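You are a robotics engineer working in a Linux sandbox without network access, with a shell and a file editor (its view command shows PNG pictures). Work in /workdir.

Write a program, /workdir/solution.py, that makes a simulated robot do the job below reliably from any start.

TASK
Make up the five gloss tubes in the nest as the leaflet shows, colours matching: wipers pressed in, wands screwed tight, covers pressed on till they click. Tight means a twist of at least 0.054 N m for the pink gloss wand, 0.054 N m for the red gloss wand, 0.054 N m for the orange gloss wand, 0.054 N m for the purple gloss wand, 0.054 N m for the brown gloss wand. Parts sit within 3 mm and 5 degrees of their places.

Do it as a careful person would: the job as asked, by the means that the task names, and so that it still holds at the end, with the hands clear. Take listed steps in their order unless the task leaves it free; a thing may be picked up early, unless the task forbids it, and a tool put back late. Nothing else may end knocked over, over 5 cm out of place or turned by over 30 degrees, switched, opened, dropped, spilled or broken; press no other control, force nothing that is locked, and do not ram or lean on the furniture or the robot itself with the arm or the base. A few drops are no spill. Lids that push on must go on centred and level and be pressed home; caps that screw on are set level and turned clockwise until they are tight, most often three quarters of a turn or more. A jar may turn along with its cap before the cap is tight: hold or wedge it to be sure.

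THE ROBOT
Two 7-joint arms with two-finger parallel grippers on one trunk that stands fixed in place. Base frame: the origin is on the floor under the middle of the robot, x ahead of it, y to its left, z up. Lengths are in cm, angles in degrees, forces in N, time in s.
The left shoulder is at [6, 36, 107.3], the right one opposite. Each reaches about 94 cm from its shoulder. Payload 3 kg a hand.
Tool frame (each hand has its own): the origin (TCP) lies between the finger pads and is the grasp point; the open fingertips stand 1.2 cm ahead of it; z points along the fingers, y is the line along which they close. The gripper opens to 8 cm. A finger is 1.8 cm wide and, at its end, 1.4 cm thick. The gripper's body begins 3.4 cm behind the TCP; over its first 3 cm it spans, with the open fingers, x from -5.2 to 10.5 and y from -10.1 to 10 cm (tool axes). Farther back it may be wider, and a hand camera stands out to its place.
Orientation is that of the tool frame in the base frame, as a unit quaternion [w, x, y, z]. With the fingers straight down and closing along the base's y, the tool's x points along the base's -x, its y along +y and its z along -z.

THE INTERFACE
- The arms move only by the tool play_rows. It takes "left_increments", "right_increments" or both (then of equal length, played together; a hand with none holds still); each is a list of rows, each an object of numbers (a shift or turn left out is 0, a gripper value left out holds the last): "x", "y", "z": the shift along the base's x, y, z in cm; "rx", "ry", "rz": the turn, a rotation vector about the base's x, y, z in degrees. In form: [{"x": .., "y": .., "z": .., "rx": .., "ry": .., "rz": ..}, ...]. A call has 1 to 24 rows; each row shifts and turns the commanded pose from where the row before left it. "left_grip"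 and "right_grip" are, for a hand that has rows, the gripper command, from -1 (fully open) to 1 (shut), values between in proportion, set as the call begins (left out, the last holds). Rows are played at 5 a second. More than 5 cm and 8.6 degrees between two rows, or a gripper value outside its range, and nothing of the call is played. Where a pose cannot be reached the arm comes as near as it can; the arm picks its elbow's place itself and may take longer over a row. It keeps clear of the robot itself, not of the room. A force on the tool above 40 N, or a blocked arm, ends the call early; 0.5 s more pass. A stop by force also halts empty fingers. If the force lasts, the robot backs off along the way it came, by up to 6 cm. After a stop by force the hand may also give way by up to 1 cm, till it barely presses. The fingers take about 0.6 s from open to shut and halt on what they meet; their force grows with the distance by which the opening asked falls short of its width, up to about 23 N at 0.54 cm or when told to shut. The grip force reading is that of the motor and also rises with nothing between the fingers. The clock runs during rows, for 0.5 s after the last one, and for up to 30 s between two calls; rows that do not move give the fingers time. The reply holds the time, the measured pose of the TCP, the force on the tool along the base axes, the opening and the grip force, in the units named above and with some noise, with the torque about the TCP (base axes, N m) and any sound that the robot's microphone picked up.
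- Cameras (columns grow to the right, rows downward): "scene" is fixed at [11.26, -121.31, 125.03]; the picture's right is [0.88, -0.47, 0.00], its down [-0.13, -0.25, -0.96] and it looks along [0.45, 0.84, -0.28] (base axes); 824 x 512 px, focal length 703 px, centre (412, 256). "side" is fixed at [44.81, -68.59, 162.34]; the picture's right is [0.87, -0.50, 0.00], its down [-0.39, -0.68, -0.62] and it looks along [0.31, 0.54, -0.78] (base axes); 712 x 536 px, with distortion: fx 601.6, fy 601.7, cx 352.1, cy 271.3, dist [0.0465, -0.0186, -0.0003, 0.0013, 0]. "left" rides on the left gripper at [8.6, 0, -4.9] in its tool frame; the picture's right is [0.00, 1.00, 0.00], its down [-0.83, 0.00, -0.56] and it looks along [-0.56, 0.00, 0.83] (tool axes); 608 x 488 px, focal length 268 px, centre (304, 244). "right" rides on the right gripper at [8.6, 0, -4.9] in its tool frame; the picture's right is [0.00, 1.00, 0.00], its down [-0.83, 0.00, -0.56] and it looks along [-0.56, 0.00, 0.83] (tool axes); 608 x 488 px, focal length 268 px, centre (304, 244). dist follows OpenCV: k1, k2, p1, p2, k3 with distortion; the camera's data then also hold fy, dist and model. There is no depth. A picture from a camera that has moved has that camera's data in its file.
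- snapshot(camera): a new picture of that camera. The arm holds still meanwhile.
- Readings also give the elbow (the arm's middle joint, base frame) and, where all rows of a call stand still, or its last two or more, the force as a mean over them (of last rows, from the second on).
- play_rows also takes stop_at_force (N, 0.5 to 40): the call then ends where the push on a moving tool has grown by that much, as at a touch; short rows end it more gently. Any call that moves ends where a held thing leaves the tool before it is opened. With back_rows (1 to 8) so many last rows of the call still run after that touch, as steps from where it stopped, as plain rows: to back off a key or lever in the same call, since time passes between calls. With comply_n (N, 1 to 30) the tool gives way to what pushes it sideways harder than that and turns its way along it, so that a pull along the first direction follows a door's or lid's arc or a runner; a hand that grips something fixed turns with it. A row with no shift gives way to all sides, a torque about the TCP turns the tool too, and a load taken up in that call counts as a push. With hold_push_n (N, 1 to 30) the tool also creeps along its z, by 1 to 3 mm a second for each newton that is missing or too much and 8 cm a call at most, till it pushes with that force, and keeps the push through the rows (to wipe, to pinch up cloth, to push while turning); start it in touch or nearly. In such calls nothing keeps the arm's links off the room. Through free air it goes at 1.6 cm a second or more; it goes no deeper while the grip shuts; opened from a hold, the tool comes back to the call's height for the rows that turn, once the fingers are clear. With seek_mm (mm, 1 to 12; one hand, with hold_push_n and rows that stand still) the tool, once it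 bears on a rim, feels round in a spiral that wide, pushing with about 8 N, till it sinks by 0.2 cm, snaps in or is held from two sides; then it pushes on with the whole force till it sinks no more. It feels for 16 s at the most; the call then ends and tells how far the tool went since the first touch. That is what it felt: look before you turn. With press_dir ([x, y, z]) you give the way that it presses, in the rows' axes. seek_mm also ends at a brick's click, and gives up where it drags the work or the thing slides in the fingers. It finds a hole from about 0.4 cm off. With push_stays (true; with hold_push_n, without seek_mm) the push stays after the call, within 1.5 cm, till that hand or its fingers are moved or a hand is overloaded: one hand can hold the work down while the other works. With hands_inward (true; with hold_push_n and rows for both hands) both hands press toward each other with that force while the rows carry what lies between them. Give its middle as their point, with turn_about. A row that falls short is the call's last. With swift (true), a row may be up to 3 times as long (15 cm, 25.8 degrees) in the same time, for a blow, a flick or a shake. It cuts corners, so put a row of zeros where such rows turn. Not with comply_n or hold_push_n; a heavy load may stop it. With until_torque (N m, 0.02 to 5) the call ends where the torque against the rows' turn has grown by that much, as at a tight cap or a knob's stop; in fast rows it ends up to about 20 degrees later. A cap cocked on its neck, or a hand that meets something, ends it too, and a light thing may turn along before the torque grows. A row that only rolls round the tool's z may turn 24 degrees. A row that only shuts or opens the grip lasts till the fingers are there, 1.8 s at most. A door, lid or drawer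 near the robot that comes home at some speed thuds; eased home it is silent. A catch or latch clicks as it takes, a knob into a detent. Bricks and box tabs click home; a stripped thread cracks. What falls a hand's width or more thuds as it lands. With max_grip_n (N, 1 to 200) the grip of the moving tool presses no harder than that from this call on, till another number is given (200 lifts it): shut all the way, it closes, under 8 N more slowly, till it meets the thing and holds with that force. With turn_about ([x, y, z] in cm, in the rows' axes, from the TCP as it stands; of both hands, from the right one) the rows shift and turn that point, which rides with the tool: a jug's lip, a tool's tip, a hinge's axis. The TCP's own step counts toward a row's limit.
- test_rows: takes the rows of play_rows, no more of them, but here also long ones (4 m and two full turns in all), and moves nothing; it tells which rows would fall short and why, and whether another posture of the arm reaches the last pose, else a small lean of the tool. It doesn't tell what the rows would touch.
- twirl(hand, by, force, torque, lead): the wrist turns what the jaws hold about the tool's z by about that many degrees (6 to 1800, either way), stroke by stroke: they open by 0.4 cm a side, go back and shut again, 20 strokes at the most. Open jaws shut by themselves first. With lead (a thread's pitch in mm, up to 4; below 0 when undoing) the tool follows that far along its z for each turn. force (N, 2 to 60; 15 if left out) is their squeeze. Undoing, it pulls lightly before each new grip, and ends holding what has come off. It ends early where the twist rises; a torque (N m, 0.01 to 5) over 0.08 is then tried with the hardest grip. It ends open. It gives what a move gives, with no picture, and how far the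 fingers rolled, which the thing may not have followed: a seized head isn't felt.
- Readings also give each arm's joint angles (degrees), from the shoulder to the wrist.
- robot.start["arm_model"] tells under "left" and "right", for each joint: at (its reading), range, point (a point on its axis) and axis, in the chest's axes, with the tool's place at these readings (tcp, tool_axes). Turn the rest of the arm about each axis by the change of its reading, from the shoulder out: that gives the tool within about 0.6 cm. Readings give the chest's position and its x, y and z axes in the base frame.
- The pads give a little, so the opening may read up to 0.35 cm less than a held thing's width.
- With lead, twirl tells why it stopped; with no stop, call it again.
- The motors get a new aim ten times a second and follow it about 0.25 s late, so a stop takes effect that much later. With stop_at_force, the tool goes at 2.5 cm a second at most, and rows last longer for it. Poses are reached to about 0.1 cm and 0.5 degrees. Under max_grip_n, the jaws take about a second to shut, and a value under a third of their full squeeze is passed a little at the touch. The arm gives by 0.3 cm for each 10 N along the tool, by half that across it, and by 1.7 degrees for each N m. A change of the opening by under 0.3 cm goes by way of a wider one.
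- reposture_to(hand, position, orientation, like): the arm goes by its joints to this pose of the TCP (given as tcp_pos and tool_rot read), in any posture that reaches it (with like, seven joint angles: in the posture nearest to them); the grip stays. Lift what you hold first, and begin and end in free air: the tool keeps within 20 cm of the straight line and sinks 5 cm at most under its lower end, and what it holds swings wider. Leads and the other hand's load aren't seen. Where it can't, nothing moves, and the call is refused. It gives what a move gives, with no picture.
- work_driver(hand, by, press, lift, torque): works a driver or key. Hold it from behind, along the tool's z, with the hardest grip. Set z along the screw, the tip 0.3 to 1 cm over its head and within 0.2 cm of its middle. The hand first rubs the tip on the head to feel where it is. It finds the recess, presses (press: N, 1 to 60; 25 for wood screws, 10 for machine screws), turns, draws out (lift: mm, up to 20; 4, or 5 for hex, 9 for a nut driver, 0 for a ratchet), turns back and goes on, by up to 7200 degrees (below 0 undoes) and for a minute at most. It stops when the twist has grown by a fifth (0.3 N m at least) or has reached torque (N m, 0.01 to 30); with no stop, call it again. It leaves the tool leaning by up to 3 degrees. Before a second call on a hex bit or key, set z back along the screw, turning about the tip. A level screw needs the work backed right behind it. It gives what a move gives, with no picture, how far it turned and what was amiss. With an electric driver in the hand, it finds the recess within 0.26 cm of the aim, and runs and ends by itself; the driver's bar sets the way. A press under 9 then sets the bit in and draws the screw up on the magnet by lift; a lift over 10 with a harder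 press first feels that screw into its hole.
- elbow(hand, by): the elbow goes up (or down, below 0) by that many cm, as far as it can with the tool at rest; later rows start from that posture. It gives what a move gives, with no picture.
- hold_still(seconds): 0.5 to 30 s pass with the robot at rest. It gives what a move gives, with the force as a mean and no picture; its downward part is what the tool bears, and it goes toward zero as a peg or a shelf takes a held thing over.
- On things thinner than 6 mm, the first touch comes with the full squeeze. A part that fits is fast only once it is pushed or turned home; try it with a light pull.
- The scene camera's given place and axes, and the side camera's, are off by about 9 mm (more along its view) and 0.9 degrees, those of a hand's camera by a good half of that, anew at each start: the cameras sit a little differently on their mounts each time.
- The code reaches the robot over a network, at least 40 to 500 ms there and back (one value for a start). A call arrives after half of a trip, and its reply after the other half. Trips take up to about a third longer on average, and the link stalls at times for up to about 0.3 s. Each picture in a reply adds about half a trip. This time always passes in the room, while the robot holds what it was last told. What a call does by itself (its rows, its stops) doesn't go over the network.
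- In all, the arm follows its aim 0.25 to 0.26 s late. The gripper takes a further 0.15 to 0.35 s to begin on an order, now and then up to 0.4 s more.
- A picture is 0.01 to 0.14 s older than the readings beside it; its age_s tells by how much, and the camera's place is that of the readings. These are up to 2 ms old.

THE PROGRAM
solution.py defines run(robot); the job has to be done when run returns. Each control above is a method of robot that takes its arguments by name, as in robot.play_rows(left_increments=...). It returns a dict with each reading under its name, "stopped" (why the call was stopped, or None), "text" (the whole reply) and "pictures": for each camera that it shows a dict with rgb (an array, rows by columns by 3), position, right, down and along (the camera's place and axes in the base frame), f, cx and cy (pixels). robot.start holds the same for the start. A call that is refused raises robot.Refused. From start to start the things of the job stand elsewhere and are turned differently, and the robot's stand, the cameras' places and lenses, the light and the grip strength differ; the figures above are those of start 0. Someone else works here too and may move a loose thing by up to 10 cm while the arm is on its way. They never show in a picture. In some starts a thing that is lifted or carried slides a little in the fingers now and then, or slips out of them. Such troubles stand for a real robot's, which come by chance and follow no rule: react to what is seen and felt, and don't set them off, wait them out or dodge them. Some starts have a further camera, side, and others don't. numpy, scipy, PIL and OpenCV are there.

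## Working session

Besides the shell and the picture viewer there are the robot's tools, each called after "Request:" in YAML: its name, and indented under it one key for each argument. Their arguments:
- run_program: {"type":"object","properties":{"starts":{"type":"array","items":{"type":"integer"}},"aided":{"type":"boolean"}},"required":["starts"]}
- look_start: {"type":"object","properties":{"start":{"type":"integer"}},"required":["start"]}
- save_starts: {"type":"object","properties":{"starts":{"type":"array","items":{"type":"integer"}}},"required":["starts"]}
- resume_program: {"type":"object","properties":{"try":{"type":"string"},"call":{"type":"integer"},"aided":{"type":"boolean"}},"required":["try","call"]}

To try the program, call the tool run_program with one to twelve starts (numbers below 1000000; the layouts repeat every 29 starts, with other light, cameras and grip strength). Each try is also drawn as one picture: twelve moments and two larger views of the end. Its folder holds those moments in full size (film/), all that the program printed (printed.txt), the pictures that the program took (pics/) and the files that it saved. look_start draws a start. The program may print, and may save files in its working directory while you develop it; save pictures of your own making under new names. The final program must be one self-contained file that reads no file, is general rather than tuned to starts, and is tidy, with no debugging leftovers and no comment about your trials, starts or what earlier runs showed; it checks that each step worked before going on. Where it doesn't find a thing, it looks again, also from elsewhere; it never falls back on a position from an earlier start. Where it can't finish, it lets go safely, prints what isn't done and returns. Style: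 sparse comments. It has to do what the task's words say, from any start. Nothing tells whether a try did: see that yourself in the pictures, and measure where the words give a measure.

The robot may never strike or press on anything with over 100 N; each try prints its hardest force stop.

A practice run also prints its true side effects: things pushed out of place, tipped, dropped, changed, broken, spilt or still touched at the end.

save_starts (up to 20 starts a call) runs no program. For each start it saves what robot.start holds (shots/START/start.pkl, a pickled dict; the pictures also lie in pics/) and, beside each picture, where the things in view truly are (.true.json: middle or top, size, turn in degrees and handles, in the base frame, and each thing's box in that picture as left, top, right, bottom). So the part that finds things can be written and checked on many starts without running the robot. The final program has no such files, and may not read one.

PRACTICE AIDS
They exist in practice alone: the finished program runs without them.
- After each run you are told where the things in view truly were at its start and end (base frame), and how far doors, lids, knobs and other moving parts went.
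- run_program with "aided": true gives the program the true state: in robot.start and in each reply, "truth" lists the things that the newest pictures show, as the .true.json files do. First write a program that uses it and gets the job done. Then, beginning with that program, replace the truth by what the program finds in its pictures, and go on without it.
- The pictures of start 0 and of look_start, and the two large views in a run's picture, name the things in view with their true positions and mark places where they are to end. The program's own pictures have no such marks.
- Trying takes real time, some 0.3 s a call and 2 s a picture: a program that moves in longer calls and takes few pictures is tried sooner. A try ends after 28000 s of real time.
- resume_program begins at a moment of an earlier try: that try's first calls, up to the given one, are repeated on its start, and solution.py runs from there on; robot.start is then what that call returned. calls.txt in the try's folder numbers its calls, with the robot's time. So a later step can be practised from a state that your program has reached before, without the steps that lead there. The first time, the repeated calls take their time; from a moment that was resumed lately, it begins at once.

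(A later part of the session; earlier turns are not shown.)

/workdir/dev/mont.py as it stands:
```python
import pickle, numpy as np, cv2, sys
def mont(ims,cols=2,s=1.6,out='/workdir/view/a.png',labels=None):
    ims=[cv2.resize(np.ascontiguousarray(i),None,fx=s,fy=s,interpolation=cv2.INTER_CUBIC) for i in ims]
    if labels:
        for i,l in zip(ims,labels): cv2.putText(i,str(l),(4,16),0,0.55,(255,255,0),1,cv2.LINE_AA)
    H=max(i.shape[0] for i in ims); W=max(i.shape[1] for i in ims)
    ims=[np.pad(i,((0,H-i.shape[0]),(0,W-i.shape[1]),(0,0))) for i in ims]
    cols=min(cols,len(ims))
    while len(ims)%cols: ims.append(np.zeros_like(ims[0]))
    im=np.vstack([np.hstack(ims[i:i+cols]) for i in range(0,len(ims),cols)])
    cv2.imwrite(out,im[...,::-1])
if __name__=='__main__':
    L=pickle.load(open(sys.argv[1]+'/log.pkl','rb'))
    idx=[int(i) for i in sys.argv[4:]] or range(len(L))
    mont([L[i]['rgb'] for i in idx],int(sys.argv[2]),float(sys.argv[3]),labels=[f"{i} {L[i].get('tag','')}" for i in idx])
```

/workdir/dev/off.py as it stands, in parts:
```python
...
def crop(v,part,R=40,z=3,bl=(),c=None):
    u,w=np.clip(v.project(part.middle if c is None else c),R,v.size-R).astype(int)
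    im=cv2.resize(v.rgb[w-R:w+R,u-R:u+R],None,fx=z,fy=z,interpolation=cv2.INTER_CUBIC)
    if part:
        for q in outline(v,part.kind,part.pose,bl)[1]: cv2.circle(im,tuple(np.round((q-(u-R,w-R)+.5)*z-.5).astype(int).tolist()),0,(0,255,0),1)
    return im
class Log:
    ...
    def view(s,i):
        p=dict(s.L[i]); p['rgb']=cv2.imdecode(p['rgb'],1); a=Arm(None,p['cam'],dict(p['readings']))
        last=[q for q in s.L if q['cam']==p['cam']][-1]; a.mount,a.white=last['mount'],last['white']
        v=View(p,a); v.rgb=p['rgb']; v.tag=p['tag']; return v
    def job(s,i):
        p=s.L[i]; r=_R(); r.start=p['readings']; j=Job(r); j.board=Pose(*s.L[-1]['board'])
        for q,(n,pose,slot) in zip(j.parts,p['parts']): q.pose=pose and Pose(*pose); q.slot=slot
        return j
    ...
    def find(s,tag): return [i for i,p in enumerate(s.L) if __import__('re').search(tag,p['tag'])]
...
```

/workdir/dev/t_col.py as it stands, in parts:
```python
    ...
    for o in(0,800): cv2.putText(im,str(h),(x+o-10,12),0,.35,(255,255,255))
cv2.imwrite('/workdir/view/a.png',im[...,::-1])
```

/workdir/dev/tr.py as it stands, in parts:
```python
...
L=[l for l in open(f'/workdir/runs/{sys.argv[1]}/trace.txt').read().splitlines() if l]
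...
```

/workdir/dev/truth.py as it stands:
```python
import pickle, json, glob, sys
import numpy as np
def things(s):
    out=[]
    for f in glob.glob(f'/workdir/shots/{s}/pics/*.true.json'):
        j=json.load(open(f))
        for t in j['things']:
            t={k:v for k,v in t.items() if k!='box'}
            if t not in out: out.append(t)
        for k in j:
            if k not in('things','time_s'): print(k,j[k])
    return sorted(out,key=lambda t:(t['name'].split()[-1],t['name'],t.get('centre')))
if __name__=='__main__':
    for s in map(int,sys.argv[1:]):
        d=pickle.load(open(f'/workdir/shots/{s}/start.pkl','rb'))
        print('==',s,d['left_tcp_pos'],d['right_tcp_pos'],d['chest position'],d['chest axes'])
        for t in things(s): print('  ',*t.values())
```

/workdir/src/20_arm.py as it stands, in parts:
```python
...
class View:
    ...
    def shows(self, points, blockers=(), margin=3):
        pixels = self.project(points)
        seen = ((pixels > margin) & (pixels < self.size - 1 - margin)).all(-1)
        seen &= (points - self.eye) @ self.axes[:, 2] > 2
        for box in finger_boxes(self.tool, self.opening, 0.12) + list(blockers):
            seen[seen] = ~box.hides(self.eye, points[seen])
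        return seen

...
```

```bash
cd /workdir && cat src/70_job.py dev/tail.py dev/off.py dev/ed.py
```

```text
# ---------------------------------------------------------------- the job

NUDGES = [(0, 0)] * 4 + [(0.1, 0), (-0.1, 0), (0, 0.1), (0, -0.1), (0.2, 0), (-0.2, 0)]
TIGHT_NM = 0.054
TRIES = 4
GIVE = 0.07  # how far the hand backs off after a touch


class Job(Cell):
    def __init__(self, robot):
        super().__init__(robot)
        self.barred = []

    def place(self, slot, height):
        return Pose(self.board.out(POCKETS[slot]) + height * UP, self.board.yaw)

    def plan(self, part, target, slot=None, standing_in=None):
        hosts = [] if slot is None else self.column(slot)
        return best_plan(self.arms, standing_in or part, target, self.obstacles(part), self.obstacles(part, *hosts),
                         self.ceiling, self.barred)

    def plan_stopover(self, part, slot):
        """A way to put the part down on the board so that one grasp can then fit it."""
        kind = part.kind
        raised = [box for box in self.obstacles(part) if box.corners()[:, 2].max() > self.board.pos[2] + 0.1]
        spots = []
        for xs, ys in itertools.product(((-11, -9, -7), (10, 12)), ((-14, -11, -8), (-4, 0, 4), (8, 11, 14))):
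            places = self.board.out([(x, y, 0) for x in xs for y in ys])
            room = np.min([box.distance(places + 0.5 * UP) for box in raised], 0)
            if room.max() > 2.5:
                spots.append(places[room.argmax()])
        stops = [Pose(spot, self.board.yaw) for spot in spots if kind is not WAND]
        if part.pose.axes[2, 2] < 0.9 or kind is WAND:
            for spot, heading in itertools.product(spots, (180, 135, -135, 90, -90)):
                lying = Pose(spot + kind.width / 2 * UP, self.board.yaw + heading, 90)
                axis = lying.out(np.linspace(-0.5, 0.5, 5)[:, None] * kind.length * UP)
                if min(box.distance(axis).min() for box in raised) > 2:
                    stops.append(Pose(axis[0], lying.yaw, 90))
        best, least = None, math.inf
        for stop in stops:
            second = self.plan(part, self.place(slot, kind.seat), slot, replace(part, pose=stop))
            first = second and second.cost < least and self.plan(part, stop)
            if first and first.cost + second.cost < least:
                best, least = first, first.cost + second.cost
        return best

    def measure(self, part, views, *apart):
        """Corrects the part's pose from close pictures; tells whether they show it there."""
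        blockers = self.blockers(part, *apart)
        fit = fit_part(part, views, blockers, freedom_of(part), (0.35, 0.15, 0.08, 0.08))
        seen = agreement(fit, views, blockers) > 0.3 and np.linalg.norm(fit.middle - part.middle) < 0.8
        if seen:
            part.pose = fit.pose
        return seen

    def pick(self, part, plan):
        arm, kind = plan.arm, part.kind
        views = self.look_over(arm, plan.source.carrier(plan.held), part.middle, kind.width + JAW_GAP, not part.pose.plumb)
        if not self.measure(part, views):
            part.pose = None
            raise Setback("it is no longer where it was")
        part.pose = facing_like(kind, part.pose, plan.source.yaw)
        tool = part.pose.carrier(plan.held)
        arm.move(self.flying(arm, tool))
        if arm.feel(tool.raised(0.6), 5, 0.5) or arm.feel(tool, 5, 0.2) and arm.pose.pos[2] > tool.pos[2] + 0.25:
            self.barred.append((arm, tool))
            part.pose = None
            raise Setback("the fingers met something")
        arm.jaws(0)
        if not -0.35 < arm.opening - kind.width < 0.15:
            arm.jaws(max(arm.opening, kind.width) + JAW_GAP)
            part.pose = None
            raise Setback("the fingers did not close on it")
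        arm.load, arm.held = part, Pose(arm.pose.into(part.pose.pos) * (1, 0, 1), 0, part.pose.lean - arm.pose.lean)
        arm.look()
        arm.move(tool.raised(1.2), step=0.4)
        arm.move(self.flying(arm, tool), step=1.5)

    def let_go(self, arm):
        part, arm.load = arm.load, None
        part.pose = arm.pose.carrying(arm.held)
        arm.jaws(part.kind.width + JAW_GAP)
        self.rise(arm)

    def put_down(self, arm, target):
        part, tool = arm.load, target.carrier(arm.held)
        self.hover(arm, tool)
        arm.look()
        if arm.feel(tool.raised(0.8), 4, 0.4):
            raise Setback("the place to put it down is taken")
        arm.feel(tool.raised(-0.3), 2.5, 0.1)
        self.let_go(arm)
        part.pose = target

    def sight(self, slot, views):
        """How far the slot's column lies from its expected place, in close pictures."""
        column, shifts = self.column(slot), [np.zeros(3), nest_shift(views, self.board)]
        if column:
            if not self.measure(column[-1], views, *column):
                raise Setback(f"the {column[-1]} is not to be seen in its place")
            shifts.append((column[-1].pose.pos - self.place(slot, 0).pos) * (1, 1, 0))
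        return np.mean(shifts, 0)

    def insert(self, part, slot, plan):
        arm, kind = plan.arm, part.kind
        depth = kind.mouth - kind.seat
        views = self.look_over(arm, plan.target.carrier(arm.held), plan.target.pos)
        seat = plan.target.shifted(self.sight(slot, views))
        for nudge in NUDGES:
            tool = Pose(seat.out((*nudge, 0)), seat.yaw).carrier(arm.held)
            stages = [(depth + 0.8, 0.5), (depth + 0.3, 0.2), (depth - 0.5, 0.1)] + [(0.4, 0.3)] * (depth > 1) + [(-0.3, 0.1)]
            touched = any(arm.feel(tool.raised(height), kind.push, step) for height, step in stages)
            last = depth + 0.05
            while touched and 0.2 < arm.pose.pos[2] - tool.pos[2] < last - 0.1:
                last = arm.pose.pos[2] - tool.pos[2]
                touched = arm.feel(arm.pose.at_height(tool.pos[2] - 0.3), 1.4 * kind.push, 0.15)
            if arm.pose.pos[2] - tool.pos[2] < min(0.4 * depth, 0.8):
                self.let_go(arm)
                part.pose, part.slot = self.place(slot, kind.seat), slot
                return
            arm.move(arm.pose.at_height(tool.pos[2] + depth + 0.7), step=0.5)
        raise Setback("it would not go in")

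    def stand_over(self, part, height, opening):
        """Brings an upright hand over a part in the nest; gives the arm and its pose at that height in the slot."""
        obstacles, spot = self.obstacles(*self.column(part.slot)), self.place(part.slot, height).pos
        tools = [(arm, Pose(spot, arm.pose.yaw + turn)) for arm in self.arms for turn in range(0, 360, 30)]

        def cost(arm, tool):
            return arm.strain(tool) + crowding(tool, opening, obstacles) + len(arm.between(arm.pose, tool)) / 10

        for arm, tool in sorted(tools, key=lambda pair: cost(*pair))[:6]:
            if self.fly(arm, self.flying(arm, tool), opening):
                return arm, tool
        raise Setback("no hand gets over it")

    def press(self, part, force):
        """Presses on the part's top with shut fingers; gives how far it stands proud."""
        arm, tool = self.stand_over(part, part.kind.home + part.kind.length + 1.2, 0.0)
        arm.jaws(0)
        arm.feel(tool.raised(-1.0), force, 0.12)
        proud = arm.pose.pos[2] - tool.pos[2] - GIVE
        self.rise(arm)
        arm.look()
        return proud

    def is_tight(self, arm):
        """Turns the cap on a little with a light grip, and feels whether it resists."""
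        slack = arm.twist()
        arm.jaws(0, 12)
        for _ in range(6):
            arm.play([np.array([0, 0, 0, 0, 0, -1.5])] * 2 + STILL)
            tight = arm.twist() - slack > 1.6 * TIGHT_NM
            if tight:
                break
        arm.jaws(WAND.width + JAW_GAP)
        return tight

    def screw(self, part):
        arm, tool = self.stand_over(part, WAND.seat + WAND.grip + 0.5, WAND.width + JAW_GAP)
        if arm.feel(tool.raised(1.0), 5, 0.4) or arm.feel(tool, 5, 0.3):
            raise Setback("the fingers met something")
        for _ in range(4):
            arm.twirl(900)
            tight = self.is_tight(arm)
            if tight:
                break
            arm.move(tool.raised(-0.2))
        self.rise(arm)
        return tight

    def snapped(self):
        return any(word in arm.heard for arm in self.arms for word in ("snap", "click"))

    def fasten(self, part):
        """Screws or presses the part home, and checks its height."""
        kind = part.kind
        if kind is WAND and not self.screw(part):
            raise Setback("it does not get tight")
        for force in (8, 18, 28):
            proud = self.press(part, force)
            if abs(proud) < 0.25 and (kind in (TUBE, WAND) or self.snapped()):
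                part.pose, part.fast = self.place(part.slot, kind.home), True
                return
            if abs(proud) > 0.6:
                break
        raise Setback("it does not go home")

    def spares(self, kind, slot):
        colour = "white" if kind is WIPER else list(COLOURS)[slot]
        return [part for part in self.others() if part.kind is kind and part.colour == colour and part.slot is None]

    def bring(self, kind, slot):
        """Sets a part of this kind into the slot, by way of a stopover if one grasp cannot."""
        for arm in self.arms:
            arm.heard = ""
        for _ in range(3):
            if not self.spares(kind, slot):
                raise Setback("it was not found")
            plans = [(self.plan(part, self.place(slot, kind.seat), slot), part) for part in self.spares(kind, slot)]
            plan, part = min(plans, key=lambda pair: pair[0].cost if pair[0] else math.inf)
            if plan:
                self.pick(part, plan)
                self.insert(part, slot, plan)
                return
            plan = self.plan_stopover(part, slot)
            if not plan:
                break
            self.pick(part, plan)
            self.put_down(plan.arm, plan.target)
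        raise Setback("no hand can get at it")

    def recover(self):
        for arm in self.arms:
            with suppress(Setback):
                self.rise(arm)
                if arm.load:
                    self.put_down(arm, arm.load.pose)
        if any(arm.load for arm in self.arms):
            raise Setback("a part could not be put back")
        if not all(part.pose for part in self.parts):
            self.search()

    def work(self):
        self.identify(self.find_board())
        self.recover()
        for level, kind in enumerate(KINDS):
            awkward_first = sorted(reversed(range(len(POCKETS))),
                                   key=lambda slot: all(part.pose.plumb for part in self.spares(kind, slot)))
            for slot in awkward_first * TRIES:
                if sum(part.fast for part in self.column(slot)) == level:
                    try:
                        if len(self.column(slot)) == level:
                            self.bring(kind, slot)
                        self.fasten(self.column(slot)[-1])
                    except Setback as setback:
                        print(f"{list(COLOURS)[slot]} {kind.name}: {setback}")
                        self.recover()
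        for arm in self.arms:
            self.park(arm)


def run(robot):
    Job(robot).work()


# ======== development wrappers
import pickle as _pk, time as _time, traceback as _tb
np.set_printoptions(precision=2, suppress=True, linewidth=200)
_LOG, _EV, _N, _CTX, _TRUTH, _OUT = [], [], [0], [''], {}, open('trace.txt', 'w')
def _say(*a):
    print(*a, file=_OUT); _OUT.flush()
_call = Arm.call
def _c(self, control, **k):
    _N[0] += 1
    r = _call(self, control, **k)
    _loads = [str(a.load) for a in _JOB[0].arms]
    for t in r.get('truth') or []:
        n = t['name'].replace(' gloss', '')
        if n != 'wiper':
            o = _TRUTH.get(n); _TRUTH[n] = t
            if o and n not in _loads and (np.abs(np.subtract(o['centre'], t['centre'])).max() > .25 or abs(o['tilt'] - t['tilt']) > 4):
                _say(f"!MOVED #{_N[0]} {n} {o['centre']} {o['tilt']} -> {t['centre']} {t['tilt']}")
    W = [t for t in r.get('truth') or [] if t['name'] == 'wiper']
    if W:
        t = min(W, key=lambda t: np.linalg.norm(self.pose.pos - t['centre']))
        _TRUTH.pop('white wiper', None)
        if self.load and np.linalg.norm(self.pose.pos - t['centre']) < 2.3: _TRUTH['white wiper'] = t
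    if control == 'snapshot':
        p = dict(r['pictures'][k['camera']]); p['rgb'] = cv2.imencode('.png', p['rgb'])[1]
        j = _JOB[0]
        _LOG.append(dict(p, cam=k['camera'], tag=_CTX[0], n=_N[0], mount=self.mount.copy(), white=self.white.copy(),
                         board=j.board and (j.board.pos, j.board.yaw),
                         held=self.load and (str(self.load), self.held.pos, self.held.lean),
                         parts=[(str(q), q.pose and (q.pose.pos, q.pose.yaw, q.pose.lean), q.slot) for q in j.parts],
                         readings={a: b for a, b in self.readings.items() if a not in ('pictures', 'text')}))
        _say(f'   #{_N[0]} pic {len(_LOG) - 1}')
    elif control == 'hold_still':
        _say(f'   #{_N[0]} still', self.readings[self.name + '_torque'])
    elif control == 'test_rows':
        if 'short' in r['text']: _say(f'   #{_N[0]} test', r['text'][:200])
    else:
        h = self.name; R = self.readings
        extra = [l for l in r['text'].split('\n') if not l.startswith(('left_', 'right_', 'chest', 'time')) and 'joints allow' not in l]
        opts = {a: b for a, b in k.items() if 'incr' not in a and a != 'hand'}
        inh = ''
        if self.load and str(self.load) in _TRUTH:
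            t = _TRUTH[str(self.load)]; inh = f"inhand {self.pose.into(t['centre']) - self.held.out(UP * self.load.kind.length / 2)} tilt {t['tilt']}"
        _say(f"   #{_N[0]} t{R['time']} {h[0]} {control[:5]} {len(k.get(h + '_increments', []))} {list(opts.values())} {self.pose.pos} {self.pose.yaw:.1f} {self.pose.lean:.1f} F{R[h + '_force']} T{R[h + '_torque'][2]} o{self.opening}", *extra, inh)
    return r
Arm.call = _c
_JOB = [None]
def _wrap(cls, name):
    f = getattr(cls, name)
    def g(self, *a, **k):
        _JOB[0] = self
        old = _CTX[0]; _CTX[0] = name + ' ' + ' '.join(str(x) for x in a if isinstance(x, (Part, int)))
        d = ''
        for x in a:
            if isinstance(x, Plan):
                s, t = x.source.carrier(x.held), x.target.carrier(x.held)
                d = f'{x.arm.name} cost {x.cost:.1f} from {s.pos} {s.yaw:.0f} {s.lean:.0f} to {t.pos} {t.yaw:.0f} {t.lean:.0f}'
        if name not in ('measure', 'sight'): _say(f'>{_CTX[0]} {d}')
        before = a[0].pose if name == 'measure' else None
        try:
            r = f(self, *a, **k)
        except Setback as e:
            _say(f'!{_CTX[0]}: {e}'); raise
        finally:
            _CTX[0] = old
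        if name == 'measure':
            p = a[0]; t = _TRUTH.get(str(p))
            _say(f'=measure {p} {r} agree {agreement(p, a[1], self.blockers(p, *a[2:])):.2f} at {p.pose.pos} {p.pose.yaw:.1f} {p.pose.lean:.1f} moved {p.pose.pos - before.pos} {p.pose.yaw - before.yaw:.1f}', f"err {p.pose.out(UP * p.kind.length / 2) - t['centre']}" if t else '')
        if name in ('press', 'screw', 'sight'): _say(f'={name} {np.round(np.float64(r), 2)}')
        if name == 'identify':
            for p in self.parts: _say('=', p, p.pose and f'{self.board.into(p.pose.pos)} {p.pose.yaw:.0f} {p.pose.lean:.0f}')
        return r
    setattr(cls, name, g)
for _n in 'work find_board survey identify search pick insert put_down press screw measure plan_stopover recover inspect regrasp sight'.split():
    if hasattr(Job, _n): _wrap(Job, _n)
_run = run
def run(robot):
    try:
        _run(robot)
    except Exception:
        _tb.print_exc(file=_OUT); print(_tb.format_exc()[-200:])
    print('fast', ''.join(str(sum(p.fast for p in _JOB[0].column(s))) for s in range(5)), 'cpu', round(_time.process_time()))
    _OUT.flush(); _pk.dump(_LOG, open('log.pkl', 'wb'))
import glob, sys, pickle, time, json
sys.path.insert(0,'/workdir/dev')
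from mont import mont
for f in sorted(glob.glob('/workdir/src/*.py')): exec(compile(open(f).read(),f,'exec'))
np.set_printoptions(precision=2,suppress=True,linewidth=160)

from truth import things
def load(path):
    L=pickle.load(open(path+'/log.pkl','rb'))
    readings=dict(L[0]['readings'])
    arms={n:Arm(None,n,readings) for n in('left','right')}
    views=[]
    for p in L:
        readings.update(p['readings']); v=View(p,arms[p['cam']]); v.rgb=p['rgb']; v.tag=p.get('tag',''); views.append(v)
    return L,arms,views
def true_things(L):
    out={}
    for p in L:
        for t in p['readings'].get('truth') or []:
            out[(t['name'],tuple(t['centre']) if t['name']=='wiper' else 0)]=t
    return list(out.values())
def true_board(T):
    r=[t for t in T if t['name']=='red gloss wand'][0]['centre']
    return np.array([r[0]+10,r[1]+21.5,75.9])
SURVEYS=[0,1,6,9,10,13,15,18,20,21,25,26]
KIND={k.name:k for k in KINDS}
def true_pose(t):
    k=KIND[t['name'].split()[-1]]
    p=Pose(t['centre'],t['yaw'],t['tilt']); return k,Pose(p.out((0,0,-k.length/2)),p.yaw,p.lean)
def prepared(s):
    L,arms,views=load(f'/workdir/runs/011_start{s}')
    b,m=calibrate(views,guess_board(views[:2]),[3,2,1.2,.6,.25,.12,.08])
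    return L,arms,views,b
class _R: pass
def job_for(L,arms,b):
    r=_R(); r.start=L[0]['readings']; j=Job(r); j.arms=list(arms.values()); j.board=b; return j
def crop(v,part,R=40,z=3,bl=(),c=None):
    u,w=np.clip(v.project(part.middle if c is None else c),R,v.size-R).astype(int)
    im=cv2.resize(v.rgb[w-R:w+R,u-R:u+R],None,fx=z,fy=z,interpolation=cv2.INTER_CUBIC)
    if part:
        for q in outline(v,part.kind,part.pose,bl)[1]: cv2.circle(im,tuple(np.round((q-(u-R,w-R)+.5)*z-.5).astype(int).tolist()),0,(0,255,0),1)
    return im
class Log:
    def __init__(s,run):
        s.L=pickle.load(open(f'/workdir/runs/{run}/log.pkl','rb'))
    def view(s,i):
        p=dict(s.L[i]); p['rgb']=cv2.imdecode(p['rgb'],1); a=Arm(None,p['cam'],dict(p['readings']))
        last=[q for q in s.L if q['cam']==p['cam']][-1]; a.mount,a.white=last['mount'],last['white']
        v=View(p,a); v.rgb=p['rgb']; v.tag=p['tag']; return v
    def job(s,i):
        p=s.L[i]; r=_R(); r.start=p['readings']; j=Job(r); j.board=Pose(*s.L[-1]['board'])
        for q,(n,pose,slot) in zip(j.parts,p['parts']): q.pose=pose and Pose(*pose); q.slot=slot
        return j
    def truth(s,i,name):
        T=[t for t in s.L[i]['readings'].get('truth') or [] if t['name'].replace(' gloss','')==name]
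        return T[0] if T else None
    def find(s,tag): return [i for i,p in enumerate(s.L) if __import__('re').search(tag,p['tag'])]
def named(j,n): return [p for p in j.parts if str(p)==n][0]
def show_fit(v,part,bl,R=70,z=3):
    im=crop(v,part,R,z,bl); u,w=np.clip(v.project(part.middle),R,v.size-R).astype(int)
    for m,c in((measure_outline,(255,255,0)),(measure_rims,(0,255,255))):
        for q in m(v,part,bl,.08)[1]: cv2.circle(im,tuple(np.round((q-(u-R,w-R)+.5)*z-.5).astype(int).tolist()),1,c,-1)
    return im
def saved_job(s):
    rd,b,ps=pickle.load(open(f'/workdir/dev/job{s}.pkl','rb')); r=_R(); r.start=rd; j=Job(r); j.board=Pose(*b)
    for p,q in zip(j.parts,ps): p.pose=Pose(*q)
    return j
def sub(f,a,b):
    f='/workdir/src/'+[x for x in __import__('os').listdir('/workdir/src') if f in x][0]
    s=open(f).read(); assert s.count(a)==1,(f,a,s.count(a)); open(f,'w').write(s.replace(a,b))
def span(f,a,b,new):
    f='/workdir/src/'+[x for x in __import__('os').listdir('/workdir/src') if f in x][0]
    s=open(f).read(); assert s.count(a)==1,(f,a,s.count(a)); i=s.index(a); j=s.index(b,i+1) if b else len(s); open(f,'w').write(s[:i]+new+s[j:])
```

```bash
cd /workdir && ls runs | tail -30 && cat dev/tr.py dev/ev.py dev/t_hand.py && python dev/ev.py 017 | cut -c1-220 | head -70
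```

```text
011_start25
011_start26
011_start6
011_start9
012_start0
013_start18
013_start21
013_start6
014_start21
015_start29
015_start30
015_start35
015_start44
015_start47
015_start49
015_start53
015_start57
016_start49
017_start58
017_start59
017_start63
017_start67
017_start69
017_start72
017_start76
017_start78
017_start80
017_start81
017_start82
017_start86
import sys,re
# usage: tr.py run [section regex] [occurrence] ; without regex: summary
L=[l for l in open(f'/workdir/runs/{sys.argv[1]}/trace.txt').read().splitlines() if l]
def short(l):
    l=re.sub(r'stopped in row (\d+) \(\w+ hand\): the force on the tool changed by as much as was asked; the commanded pose[^;]*?(?= heard| inhand|$)',r'TOUCH\1',l)
    l=re.sub(r'stops so far: \d+, the hardest at \d+ N','',l).replace('play_ ','').replace('the commanded pose is now the measured one','').replace(', ',',')
    return re.sub(r' +',' ',l).replace('[ ','[').replace(' ]',']')[:int(__import__('os').environ.get('W',260))]
if len(sys.argv)==2:
    for l in L:
        if l[0] in '>!' or l.startswith('=measure'): print(short(l))
elif sys.argv[2].isdigit():
    n=0
    for l in L:
        m=re.match(r' +#(\d+)',l)
        if m: n=int(m[1])
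        if int(sys.argv[2])<=n<=int(sys.argv[3]): print(short(l))
else:
    n=0;on=False
    for l in L:
        if l[0]=='>':
            on=bool(re.search(sys.argv[2],l)); n+=on
            if len(sys.argv)>3: on=on and str(n) in sys.argv[3:]
        if on and not re.search(r'play_ 2 \[\]',l): print(short(l))
import sys,re,glob,numpy as np
# events: setbacks, true moves, jumps of the in-hand truth, tries per insertion
for d in sorted(glob.glob(f'/workdir/runs/{sys.argv[1]}*')):
    print('==',d.split('/')[-1]); ctx='';prev=None;tries=[]
    for l in open(d+'/trace.txt'):
        l=l.rstrip()
        if not l: continue
        if l[0]=='>':
            ctx=l[1:26]
            if l.startswith('>pick'): prev=None
        if l[0]=='!' and not (ctx.startswith(('screw','press')) and 'MOVED' in l and ' '.join(ctx.split()[1:3]) in l): print('  ',l[:170])
        m=re.search(r'#(\d+) .*inhand \[(.*?)\] tilt (\d+)',l)
        if m:
            v=np.array(m[2].split(),float)
            if np.abs(v-(0 if prev is None else prev)).max()>.19: print('   inhand',m[1],ctx,prev,v,'tilt',m[3],'TOUCH' if 'stopped' in l else '')
            prev=v
        if l.startswith('=measure') and 'err' in l:
            e=np.array(re.search(r'err \[(.*?)\]',l)[1].split(),float)
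            if np.abs(e).max()>.13: print('  ',re.sub(' +',' ',l)[:170])
        if 'heard' in l and 'heard: snap' not in l: print('   SOUND',ctx,l[:12],l[l.index('heard'):][:60])
exec(open('/workdir/dev/off.py').read())
import collections
rng=np.random.default_rng(0); D=collections.defaultdict(list); ims=[];lab=[]
for run in sys.argv[2:]:
    g=Log(run); I=g.find('^insert')
    for i in I:
        if i+1 not in I or g.L[i]['tag']!=g.L[i+1]['tag']: continue
        vs=[g.view(i),g.view(i+1)]; n,pos,lean=g.L[i]['held']; p=Part(KIND[n.split()[1]],n.split()[0],Pose(pos,0,lean))
        for mode in('same','slid'):
            h=p.pose if mode=='same' else p.centred(p.middle+p.pose.axes[:,2]*rng.uniform(.2,.8)*(.4 if p.kind is WIPER else 1)+(rng.normal()*.1,0,0),0,lean+rng.normal()*5).pose
            t=time.time(); f,a,b=pose_in_hand(p,h,vs); e=p.pose.into(f.pos)
            D[p.kind.name,mode].append((e[0],e[2],f.lean-lean,a,a-b,time.time()-t))
            if abs(e[0])>.25 and len(ims)<12: ims.append(crop(vs[1].from_hand(),replace(p,pose=f),105,1.4,(),p.pose.out(UP*p.kind.length*.6))); lab.append(f'{run[9:]} {i} {mode} {e[0]:.2f} {a:.2f} {b:.2f}')
for k in sorted(D): A=np.array(D[k]); print(*k,len(A),*[f'{n} {np.percentile(A[:,c],[0,10,50,90,100])}' for c,n in((0,'x'),(1,'z'),(3,'agree'),(4,'gain'))],round(A[:,5].mean(),2))
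if ims: mont(ims,4,1,'/workdir/view/'+sys.argv[1]+'.png',lab)
== 017_start58
== 017_start59
   !MOVED #683 purple cover [80.7, -39.5, 76.7] 0 -> [85.1, -36.8, 76.7] 0
   !pick purple cover: the fingers did not close on it
   inhand 817 pick pink cover right cos None [0.07 0.02 0.22] tilt 0 
== 017_start63
== 017_start67
== 017_start69
== 017_start72
   inhand 459 pick purple wand right co None [-0.24 -0.03 -0.54] tilt 4 
== 017_start76
== 017_start78
   !pick brown cover: it is no longer where it was
== 017_start80
== 017_start81
== 017_start82
   !sight 2: the orange wand is not to be seen in its place
   !insert orange cover 2: the orange wand is not to be seen in its place
   !pick purple cover: the fingers did not close on it
   !sight 2: the orange wand is not to be seen in its place
   !insert orange cover 2: the orange wand is not to be seen in its place
   !sight 2: the orange wand is not to be seen in its place
   !insert orange cover 2: the orange wand is not to be seen in its place
   !put_down : the right arm has no way there
   !recover : a part could not be put back
   !work : a part could not be put back
== 017_start86
   !pick pink cover: the left arm has no way there
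   !pick orange cover: the right arm has no way there
   !pick pink cover: the left arm has no way there
   !pick orange cover: the right arm has no way there
   !pick pink cover: the left arm has no way there
   !pick orange cover: the right arm has no way there
   !pick pink cover: the left arm has no way there
   !pick orange cover: the right arm has no way there
```

View /workdir/start0/pics/000_side.png

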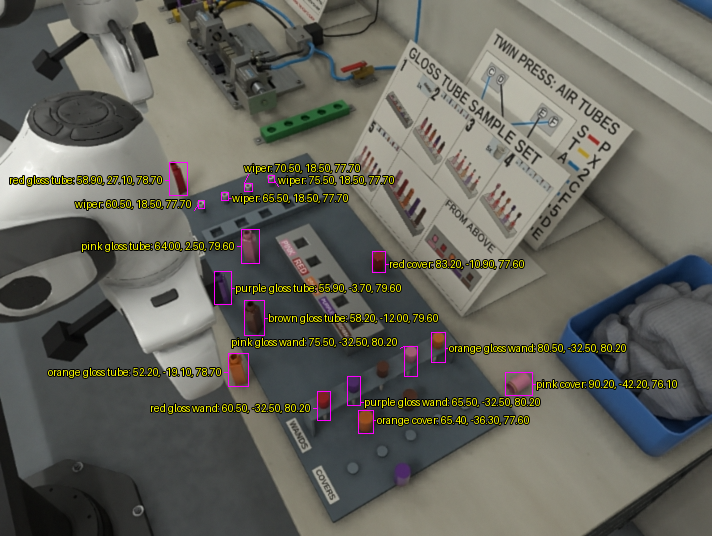

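```bash
cd /workdir && W=200 python dev/tr.py 017_start86 | grep -n -i "cover" | head -30; grep "^= " runs/017_start86/trace.txt | head -20; W=220 python dev/tr.py 017_start86 "pick (pink|orange) cover" 1 2 | cut -c1-220 | head -40; python - <<'E'
exec(open('/workdir/dev/off.py').read())
g=Log('017_start86'); print(g.L[-1]['board']); j=g.job(len(g.L)-1); print([a.shoulder for a in j.arms])
import pprint; pprint.pprint(g.L[0]['readings']['arm_model']['right'],width=200)
E
```

```text
5:>recover 
85:>pick pink cover left cost 11.3 from [32.25 -30.83 76.83] 180 45 to [52.33 4.74 85.25] 285 -45
86:!pick pink cover: the left arm has no way there
87:>recover 
88:>pick brown cover left cost 0.7 from [43.87 -18.29 78.15] 255 0 to [52.51 -15.98 85.27] 270 0
89:=measure brown cover True agree 0.88 at [43.89 -18.26 75.85] 0.0 0.0 moved [0.02 0.03 0.] 0.0 
90:>insert brown cover 4 left cost 0.7 from [43.87 -18.29 78.15] 255 0 to [52.51 -15.98 85.27] 270 0
92:>press brown cover 8 
93:>pick purple cover right cost 0.1 from [55.43 -45.01 77.25] 45 0 to [52.51 -10.98 85.27] 75 0
94:=measure purple cover True agree 0.87 at [55.45 -45.03 74.95] 0.0 0.0 moved [0.02 -0.02 0.] 0.0 
95:>insert purple cover 3 right cost 0.1 from [55.43 -45.01 77.25] 45 0 to [52.51 -10.98 85.27] 75 0
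97:>press purple cover 8 
98:>pick orange cover right cost 3.7 from [34.72 -44.07 77.62] 300 10 to [52.65 -5.49 85.64] 75 10
99:!pick orange cover: the right arm has no way there
100:>recover 
101:>pick red cover right cost 2.8 from [45.69 -5.68 78.52] 0 -10 to [52.39 -1.47 85.64] 75 -10
102:=measure red cover True agree 0.93 at [46.15 -5.7 75.86] 0.0 0.0 moved [-0.04 -0.02 0.] 0.0 err [-0.05 0. -0.04]
103:>insert red cover 1 right cost 2.8 from [45.69 -5.68 78.52] 0 -10 to [52.39 -1.47 85.64] 75 -10
105:>press red cover 8 
106:>pick pink cover left cost 11.3 from [32.25 -30.83 76.83] 180 45 to [52.33 4.74 85.25] 285 -45
107:!pick pink cover: the left arm has no way there
108:>recover 
109:>pick orange cover right cost 3.7 from [34.72 -44.07 77.62] 300 10 to [52.65 -5.49 85.64] 75 10
110:!pick orange cover: the right arm has no way there
111:>recover 
112:>pick pink cover left cost 11.3 from [32.25 -30.83 76.83] 180 45 to [52.33 4.74 85.25] 285 -45
113:!pick pink cover: the left arm has no way there
114:>recover 
115:>pick orange cover right cost 3.7 from [34.72 -44.07 77.62] 300 10 to [52.65 -5.49 85.64] 75 10
116:!pick orange cover: the right arm has no way there
= pink tube [ 1.6  26.1   0.02] 3 0
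= red tube [14.81 13.22  0.01] 31 0
= orange tube [ 6.21 32.99  0.01] 60 0
= purple tube [-1.89 34.6   0.01] -20 0
= brown tube [-14.8   -1.62   0.  ] 14 0
= white wiper [-10.   29.5   1.2] 0 0
= white wiper [-5.  29.5  1.2] 0 0
= white wiper [ 0.  29.5  1.2] 0 0
= white wiper [ 5.  29.5  1.2] 0 0
= white wiper [10.  29.5  1.2] 0 0
= pink wand [  4.98 -21.51   0.48] 0 0
= red wand [-10.02 -21.5    0.49] 0 0
= orange wand [  9.98 -21.49   0.49] 0 0
= purple wand [ -5.02 -21.51   0.49] 0 0
= brown wand [ -0.01 -21.52   0.48] 0 0
= pink cover [-15.98 -24.85   0.21] 180 90
= red cover [-4.32  0.3  -0.01] 0 0
= orange cover [-16.03 -37.66  -0.92] 0 0
= purple cover [  4.93 -39.03  -0.91] 0 0
= brown cover [ -6.64 -12.32  -0.01] 0 0
>pick pink cover left cost 11.3 from [32.25 -30.83 76.83] 180 45 to [52.33 4.74 85.25] 285 -45
 #642 t1247.3 r 20 [] [38.05 -49.91 110.3] 19.8 0.0 F[-0.3,-0.6,1.0] T0.0 o0.0 
 #643 test left hand would fall short: row 23,24 (row 23: the arm would meet the other arm; short by 1.7 cm and 2.0 degrees; no clear posture reaches the last pose from here; it does with the tool turned by [-1
 #644 test left hand would fall short: row 23,24 (row 23: the arm would meet the other arm; short by 1.7 cm and 2.0 degrees; no clear posture reaches the last pose from here; it does with the tool turned by [-1
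 #645 test left hand would fall short: row 23,24 (row 23: the arm would meet the other arm; short by 1.2 cm and 1.0 degrees; no clear posture reaches the last pose from here; it does with the tool turned by [-1
 #646 test left hand would fall short: row 22 (row 22: the arm would meet the other arm; short by 3.3 cm and 7.0 degrees; no clear posture reaches the last pose from here; it does with the tool turned by [-11.0,
 #647 test left hand would fall short: row 22 (row 22: the arm would meet the other arm; short by 3.3 cm and 7.0 degrees; no clear posture reaches the last pose from here; it does with the tool turned by [-11.0,
 #648 test left hand would fall short: row 22,23 (row 22: the arm would meet the other arm; short by 2.4 cm and 5.0 degrees; no clear posture reaches the last pose from here; it does with the tool turned by [-1
 #649 test left hand would fall short: row 17,18 (row 17: the arm would meet the other arm; short by 8.9 cm and 10.0 degrees; no clear posture reaches the last pose from here; it does with the tool turned by [-
 #650 test left hand would fall short: row 17,18 (row 17: the arm would meet the other arm; short by 8.4 cm and 10.0 degrees; no clear posture reaches the last pose from here; it does with the tool turned by [-
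 #651 test left hand would fall short: row 17,18 (row 17: the arm would meet the other arm; short by 6.9 cm and 8.0 degrees; no clear posture reaches the last pose from here; it does with the tool turned by [-1
 #652 test left hand would fall short: row 19,20,21,22,23 (row 19: the arm would meet the other arm; short by 0.7 cm and 1.0 degrees; no clear posture reaches the last pose from here; it does with the tool t
 #653 test left hand would fall short: row 20,21,22,23,24 (row 20: the arm would meet the other arm; short by 2.7 cm and 5.0 degrees; no clear posture reaches the last pose from here; it does with the tool t
 #654 test left hand would fall short: row 20,21,22,23,24 (row 20: the arm would meet the other arm; short by 3.9 cm and 8.0 degrees; no clear posture reaches the last pose from here; it does with the tool t
 #656 t1254.5 l 24 [0.23750000000000004] [47.34 4.07 91.83] -100.0 0.1 F[0.6,-0.2,0.3] T0.02 o3.02 
 #657 t1259.8 l 23 [0.23750000000000004] [37.13 -30.87 87.65] -179.9 45.0 F[-0.7,-0.7,-0.5] T-0.01 o3.02 
 #658 pic 110
 #659 test left hand would fall short: row 3,4 (row 3: the arm would meet the other arm; short by 1.9 cm and 0.0 degrees; no clear posture reaches the last pose from here; it does with the tool turned by [-7.0,
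 #660 test left hand would fall short: row 3,4 (row 3: the arm would meet the other arm; short by 3.3 cm and 0.0 degrees; no clear posture reaches the last pose from here; it does with the tool turned by [-7.0,
 #661 test left hand would fall short: row 4,5,6,7 (row 4: the arm would meet the other arm; short by 1.9 cm and 0.0 degrees; no clear posture reaches the last pose from here; it does with the tool turned by 
 #662 test left hand would fall short: row 21 (row 21: the arm would meet the robot's body; short by 2.5 cm and 3.0 degrees; no clear posture reaches the last pose from here; it does with the tool turned by [-7.
 #663 test left hand would fall short: row 21 (row 21: the arm would meet the other arm; short by 2.6 cm and 4.0 degrees; no clear posture reaches the last pose from here; it does with the tool turned by [-7.0,
 #664 test left hand would fall short: row 22,23,24 (row 22: the arm would meet the other arm; short by 1.9 cm and 3.0 degrees; no clear posture reaches the last pose from here; it does with the tool turned by
 #665 test left hand would fall short: row 3,4 (row 3: the arm would meet the other arm; short by 3.5 cm and 0.0 degrees; no clear posture reaches the last pose from here; it does with the tool turned by [-21.0
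 #666 test left hand would fall short: row 2,3,4 (row 2: the arm would meet the other arm; short by 0.9 cm and 0.0 degrees; no clear posture reaches the last pose from here; it does with the tool turned by [-2
 #667 test left hand would fall short: row 4,5,6,7 (row 4: the arm would meet the other arm; short by 3.5 cm and 0.0 degrees; no clear posture reaches the last pose from here; it does with the tool turned by 
 #668 test left hand would fall short: row 13,14 (row 13: the arm would meet the other arm; short by 7.6 cm and 8.0 degrees; no clear posture reaches the last pose from here; it does with the tool turned by [-2
 #669 test left hand would fall short: row 13,14 (row 13: the arm would meet the other arm; short by 7.6 cm and 8.0 degrees; no clear posture reaches the last pose from here; it does with the tool turned by [-2
 #670 test left hand would fall short: row 12,13,14 (row 12: the arm would meet the other arm; short by 0.8 cm and 1.0 degrees; no clear posture reaches the last pose from here; it does with the tool turned by
 #671 test left hand would fall short: row 3,4 (row 3: the arm would meet the other arm; short by 2.2 cm and 0.0 degrees; no clear posture reaches the last pose from here; it does with the tool turned by [-8.0,
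 #672 test left hand would fall short: row 3,4 (row 3: the arm would meet the other arm; short by 1.8 cm and 0.0 degrees; no clear posture reaches the last pose from here; it does with the tool turned by [-8.0,
 #673 test left hand would fall short: row 4,5 (row 4: the arm would meet the other arm; short by 1.9 cm and 0.0 degrees; no clear posture reaches the last pose from here; it does with the tool turned by [-8.0,
 #674 test left hand would fall short: row 13,14 (row 13: the arm would meet the other arm; short by 3.8 cm and 4.0 degrees; no clear posture reaches the last pose from here; it does with the tool turned by [-8
 #675 test left hand would fall short: row 13,14 (row 13: the arm would meet the other arm; short by 3.8 cm and 4.0 degrees; no clear posture reaches the last pose from here; it does with the tool turned by [-8
 #676 test left hand would fall short: row 13,14 (row 13: the arm would meet the other arm; short by 6.2 cm and 7.0 degrees; no clear posture reaches the last pose from here; it does with the tool turned by [-8
 #678 t1264.5 l 7 [0.23750000000000004] [32.14 -23.82 87.66] -179.7 45.0 F[-0.8,0.5,-0.4] T0.0 o3.02 
 #679 pic 111
 #680 test left hand would fall short: row 2,3 (row 2: the arm would meet the other arm; short by 3.5 cm and 0.0 degrees; no clear posture reaches the last pose from here; it does with the tool turned by [-11.0
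 #681 test left hand would fall short: row 1,2,3 (row 1: the arm would meet the other arm; short by 2.9 cm and 0.0 degrees; no clear posture reaches the last pose from here; it does with the tool turned by [-1
 #682 test left hand would fall short: row 1,2,3,4 (row 1: the arm would meet the other arm; short by 3.4 cm and 0.0 degrees; no clear posture reaches the last pose from here; it does with the tool turned by 
(array([50.52, -5.98, 75.87]), -0.02981221702503409)
[array([  5.99,  36.  , 107.3 ]), array([  5.99, -36.  , 107.3 ])]
{'at': [-0.74, -14.12, 4.25, 130.9, 1.16, 63.19, 2.86],
 'axis': [[0.0, 0.0, 1.0], [0.0129, 0.9999, 0.0], [-0.2439, 0.0031, 0.9698], [-0.0591, 0.9981, -0.0181], [0.8914, 0.0446, -0.4511], [-0.05, 0.9988, 0.0], [-0.0001, 0.0, -1.0]],
 'point': [[6.0, -36.0, 0.0], [6.0, -36.0, 0.0], [-1.71, -35.9, 30.65], [6.28, -35.39, 32.65], [44.22, -33.33, 22.69], [44.22, -33.33, 22.69], [53.0, -32.89, 11.99]],
 'range': [[-164.0, 164.0], [-99.0, 99.0], [-164.0, 164.0], [6.0, 174.0], [-164.0, 164.0], [-33.0, 179.0], [-209.0, 119.0]],
 'slides': [False, False, False, False, False, False, False],
 'tcp': [53.0, -32.88, 1.99],
 'tool_axes': [[-1.0, 0.0, 0.0001], [0.0, 1.0, 0.0], [-0.0001, 0.0, -1.0]]}
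```

```bash
cd /workdir && ls runs/017_start86 runs/017_start86/film; ls dev/*.pkl; cat dev/t_plan.py dev/mkjobs.py dev/truth.py
```

```text
runs/017_start86:
calls.txt
film
film.png
log.pkl
pics
printed.txt
solution.py
trace.txt

runs/017_start86/film:
00_0s.png
01_41s.png
02_107s.png
03_152s.png
04_217s.png
05_299s.png
06_456s.png
07_632s.png
08_944s.png
09_1130s.png
10_1345s.png
11_1557s.png
dev/cal0.pkl
dev/col.pkl
dev/job0.pkl
dev/job1.pkl
dev/job10.pkl
dev/job13.pkl
dev/job15.pkl
dev/job18.pkl
dev/job20.pkl
dev/job21.pkl
dev/job25.pkl
dev/job26.pkl
dev/job6.pkl
dev/job9.pkl
exec(open('/workdir/dev/off.py').read())
class R: pass
for s in map(int,sys.argv[1:]):
    L,arms,views,b=prepared(s); balance_white(views,b)
    r=R(); r.start=L[0]['readings']; j=Job(r); j.arms=list(arms.values()); j.board=b
    t=time.time(); j.identify(views); print('==',s,b.pos,'missing',[str(p) for p in j.parts if not p.pose],round(time.time()-t,1))
    T={t['name'].replace(' gloss',''):t for t in true_things(L)}
    for p in j.parts:
        if p.pose and str(p) in T:
            e=p.pose.out(UP*p.kind.length/2)-T[str(p)]['centre']
            if np.abs(e).max()>.14 or abs(p.pose.lean-T[str(p)]['tilt'])>3: print('   ERR',p,e,p.pose.lean)
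    for kind in(TUBE,WIPER,WAND,COVER):
        line=''
        for slot in sorted(range(4,-1,-1),key=lambda s:all(p.pose.plumb for p in j.spares(kind,s))):
            colour='white' if kind is WIPER else list(COLOURS)[slot]
            spare=[p for p in j.parts if p.kind is kind and p.colour==colour and p.slot is None and p.pose]
            if not spare: continue
            t=time.time()
            for k in range(2):
                plan,part=min([(j.plan(p,j.place(slot,kind.seat),slot),p) for p in spare],key=lambda a:a[0].cost if a[0] else 1e9)
                direct=bool(plan)
                if not plan: plan=j.plan_stopover(part,slot)
                if not plan: line+=' NONE'; break
                a,c=plan.source.carrier(plan.held),plan.target.carrier(plan.held)
                line+=f' {plan.arm.name[0]}{plan.cost:.1f}({wrap(a.yaw):.0f},{a.lean:.0f}>{wrap(c.yaw):.0f},{c.lean:.0f})'
                part.pose=plan.target
                if direct: part.slot=slot; break
            line+=f' {time.time()-t:.0f}s |'
        print('  ',kind.name,line)
exec(open('/workdir/dev/off.py').read())
for s in map(int,sys.argv[1:]):
    L,arms,views,b=prepared(s); balance_white(views,b)
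    j=job_for(L,arms,b); j.identify(views)
    pickle.dump((L[0]['readings'],(b.pos,b.yaw),[(p.pose.pos,p.pose.yaw,p.pose.lean) for p in j.parts]),open(f'/workdir/dev/job{s}.pkl','wb'))
import pickle, json, glob, sys
import numpy as np
def things(s):
    out=[]
    for f in glob.glob(f'/workdir/shots/{s}/pics/*.true.json'):
        j=json.load(open(f))
        for t in j['things']:
            t={k:v for k,v in t.items() if k!='box'}
            if t not in out: out.append(t)
        for k in j:
            if k not in('things','time_s'): print(k,j[k])
    return sorted(out,key=lambda t:(t['name'].split()[-1],t['name'],t.get('centre')))
if __name__=='__main__':
    for s in map(int,sys.argv[1:]):
        d=pickle.load(open(f'/workdir/shots/{s}/start.pkl','rb'))
        print('==',s,d['left_tcp_pos'],d['right_tcp_pos'],d['chest position'],d['chest axes'])
        for t in things(s): print('  ',*t.values())
```

```bash
cd /workdir && W=200 python dev/tr.py 015_start30 262 272; python - <<'E'
exec(open('/workdir/dev/off.py').read())
g=Log('015_start30'); I=g.find('survey'); print(I)
I=[i for i in I if g.L[i]['n']>269][:16]
for i in I:
    print(i,[ (t['centre'],t['tilt'],t['yaw']) for t in g.L[i]['readings']['truth'] if t['name']=='wiper' and t['centre'][2]<77])
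c=np.array([57.3,12.5,76.5]); ims=[];lab=[]
for i in I:
    v=g.view(i)
    if v.shows(c[None])[0]: ims.append(crop(v,None,30,4,(),c)); lab.append(f'{i} {np.linalg.norm(v.eye-c):.0f}')
mont(ims,5,1,'/workdir/view/a.png',lab)
mont([g.view(i).rgb for i in I[:8]],4,0.7,'/workdir/view/b.png',[str(i) for i in I[:8]])
E
```

```text
 #262 t463.7 l 15 [5] [55.32 23.59 79.57] -90.2 0.0 F[0.0,-0.2,0.3] T-0.01 o2.21 
 #263 t465.6 l 5 [5] [55.36 23.55 78.92] -90.2 0.0 F[-0.3,0.2,-0.6] T0.01 o2.21 
 #264 t468.2 l 6 [15,1.0] [55.43 23.58 78.9] -90.2 0.0 F[0.3,0.3,-0.2] T-0.02 o1.26 
 #265 pic 56
 #266 t470.6 l 6 [] [55.32 23.5 80.21] -90.2 0.0 F[-0.4,-0.4,-0.1] T-0.02 o1.26 inhand [0.09 -0.02 -0.06] tilt 0
 #267 t472.8 l 7 [] [55.45 23.61 87.27] -90.2 0.0 F[0.5,-0.9,-0.3] T-0.02 o1.26 inhand [0.09 0.05 -0.02] tilt 0
>insert white wiper 3 left cost 0.3 from [55.45 23.55 78.95] 270 0 to [62.48 -10.95 85.3] 270 0
 #269 t475.8 l 15 [] [59.72 -3.41 87.08] -89.7 0.2 F[0.1,-2.1,-1.1] T-0.01 o0.0 heard: thud stopped in row 10 (left hand): the held thing left the tool; 
!insert white wiper 3: it slipped out of the fingers
>recover 
 #270 t477.2 l 3 [] [59.75 -3.07 87.17] -89.7 0.3 F[0.1,-0.3,0.9] T-0.01 o0.0 
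 #271 t478.6 r 3 [] [37.59 -50.09 110.46] 20.4 -0.1 F[0.5,0.9,-0.6] T-0.01 o0.0 
>search 
>survey 
[2, 3, 4, 5, 6, 7, 8, 9, 10, 11, 12, 13, 14, 15, 16, 17, 57, 58, 59, 60, 61, 62, 63, 64, 65, 66, 67, 68, 69, 70, 71, 72, 91, 92, 93, 94, 95, 96, 97, 98, 99, 100, 101, 102, 103, 104, 105, 106, 107, 108, 109, 110, 111, 112, 113, 114, 115, 116, 117, 118, 119, 120, 121, 122, 123, 124, 125, 126, 127, 128, 129, 130, 131, 132, 133, 134, 135, 136, 137, 138]
57 [([57.3, 12.5, 76.5], 0, 162.0)]
58 [([57.3, 12.5, 76.5], 0, 162.0)]
59 [([57.3, 12.5, 76.5], 0, 162.0)]
60 [([57.3, 12.5, 76.5], 0, 162.0)]
61 [([57.3, 12.5, 76.5], 0, 162.0)]
62 [([57.3, 12.5, 76.5], 0, 162.0)]
63 [([57.3, 12.5, 76.5], 0, 162.0)]
64 [([57.3, 12.5, 76.5], 0, 162.0)]
65 [([57.3, 12.5, 76.5], 0, 162.0)]
66 [([57.3, 12.5, 76.5], 0, 162.0)]
67 [([57.3, 12.5, 76.5], 0, 162.0)]
68 [([57.3, 12.5, 76.5], 0, 162.0)]
69 [([57.3, 12.5, 76.5], 0, 162.0)]
70 [([57.3, 12.5, 76.5], 0, 162.0)]
71 [([57.3, 12.5, 76.5], 0, 162.0)]
72 [([57.3, 12.5, 76.5], 0, 162.0)]
```

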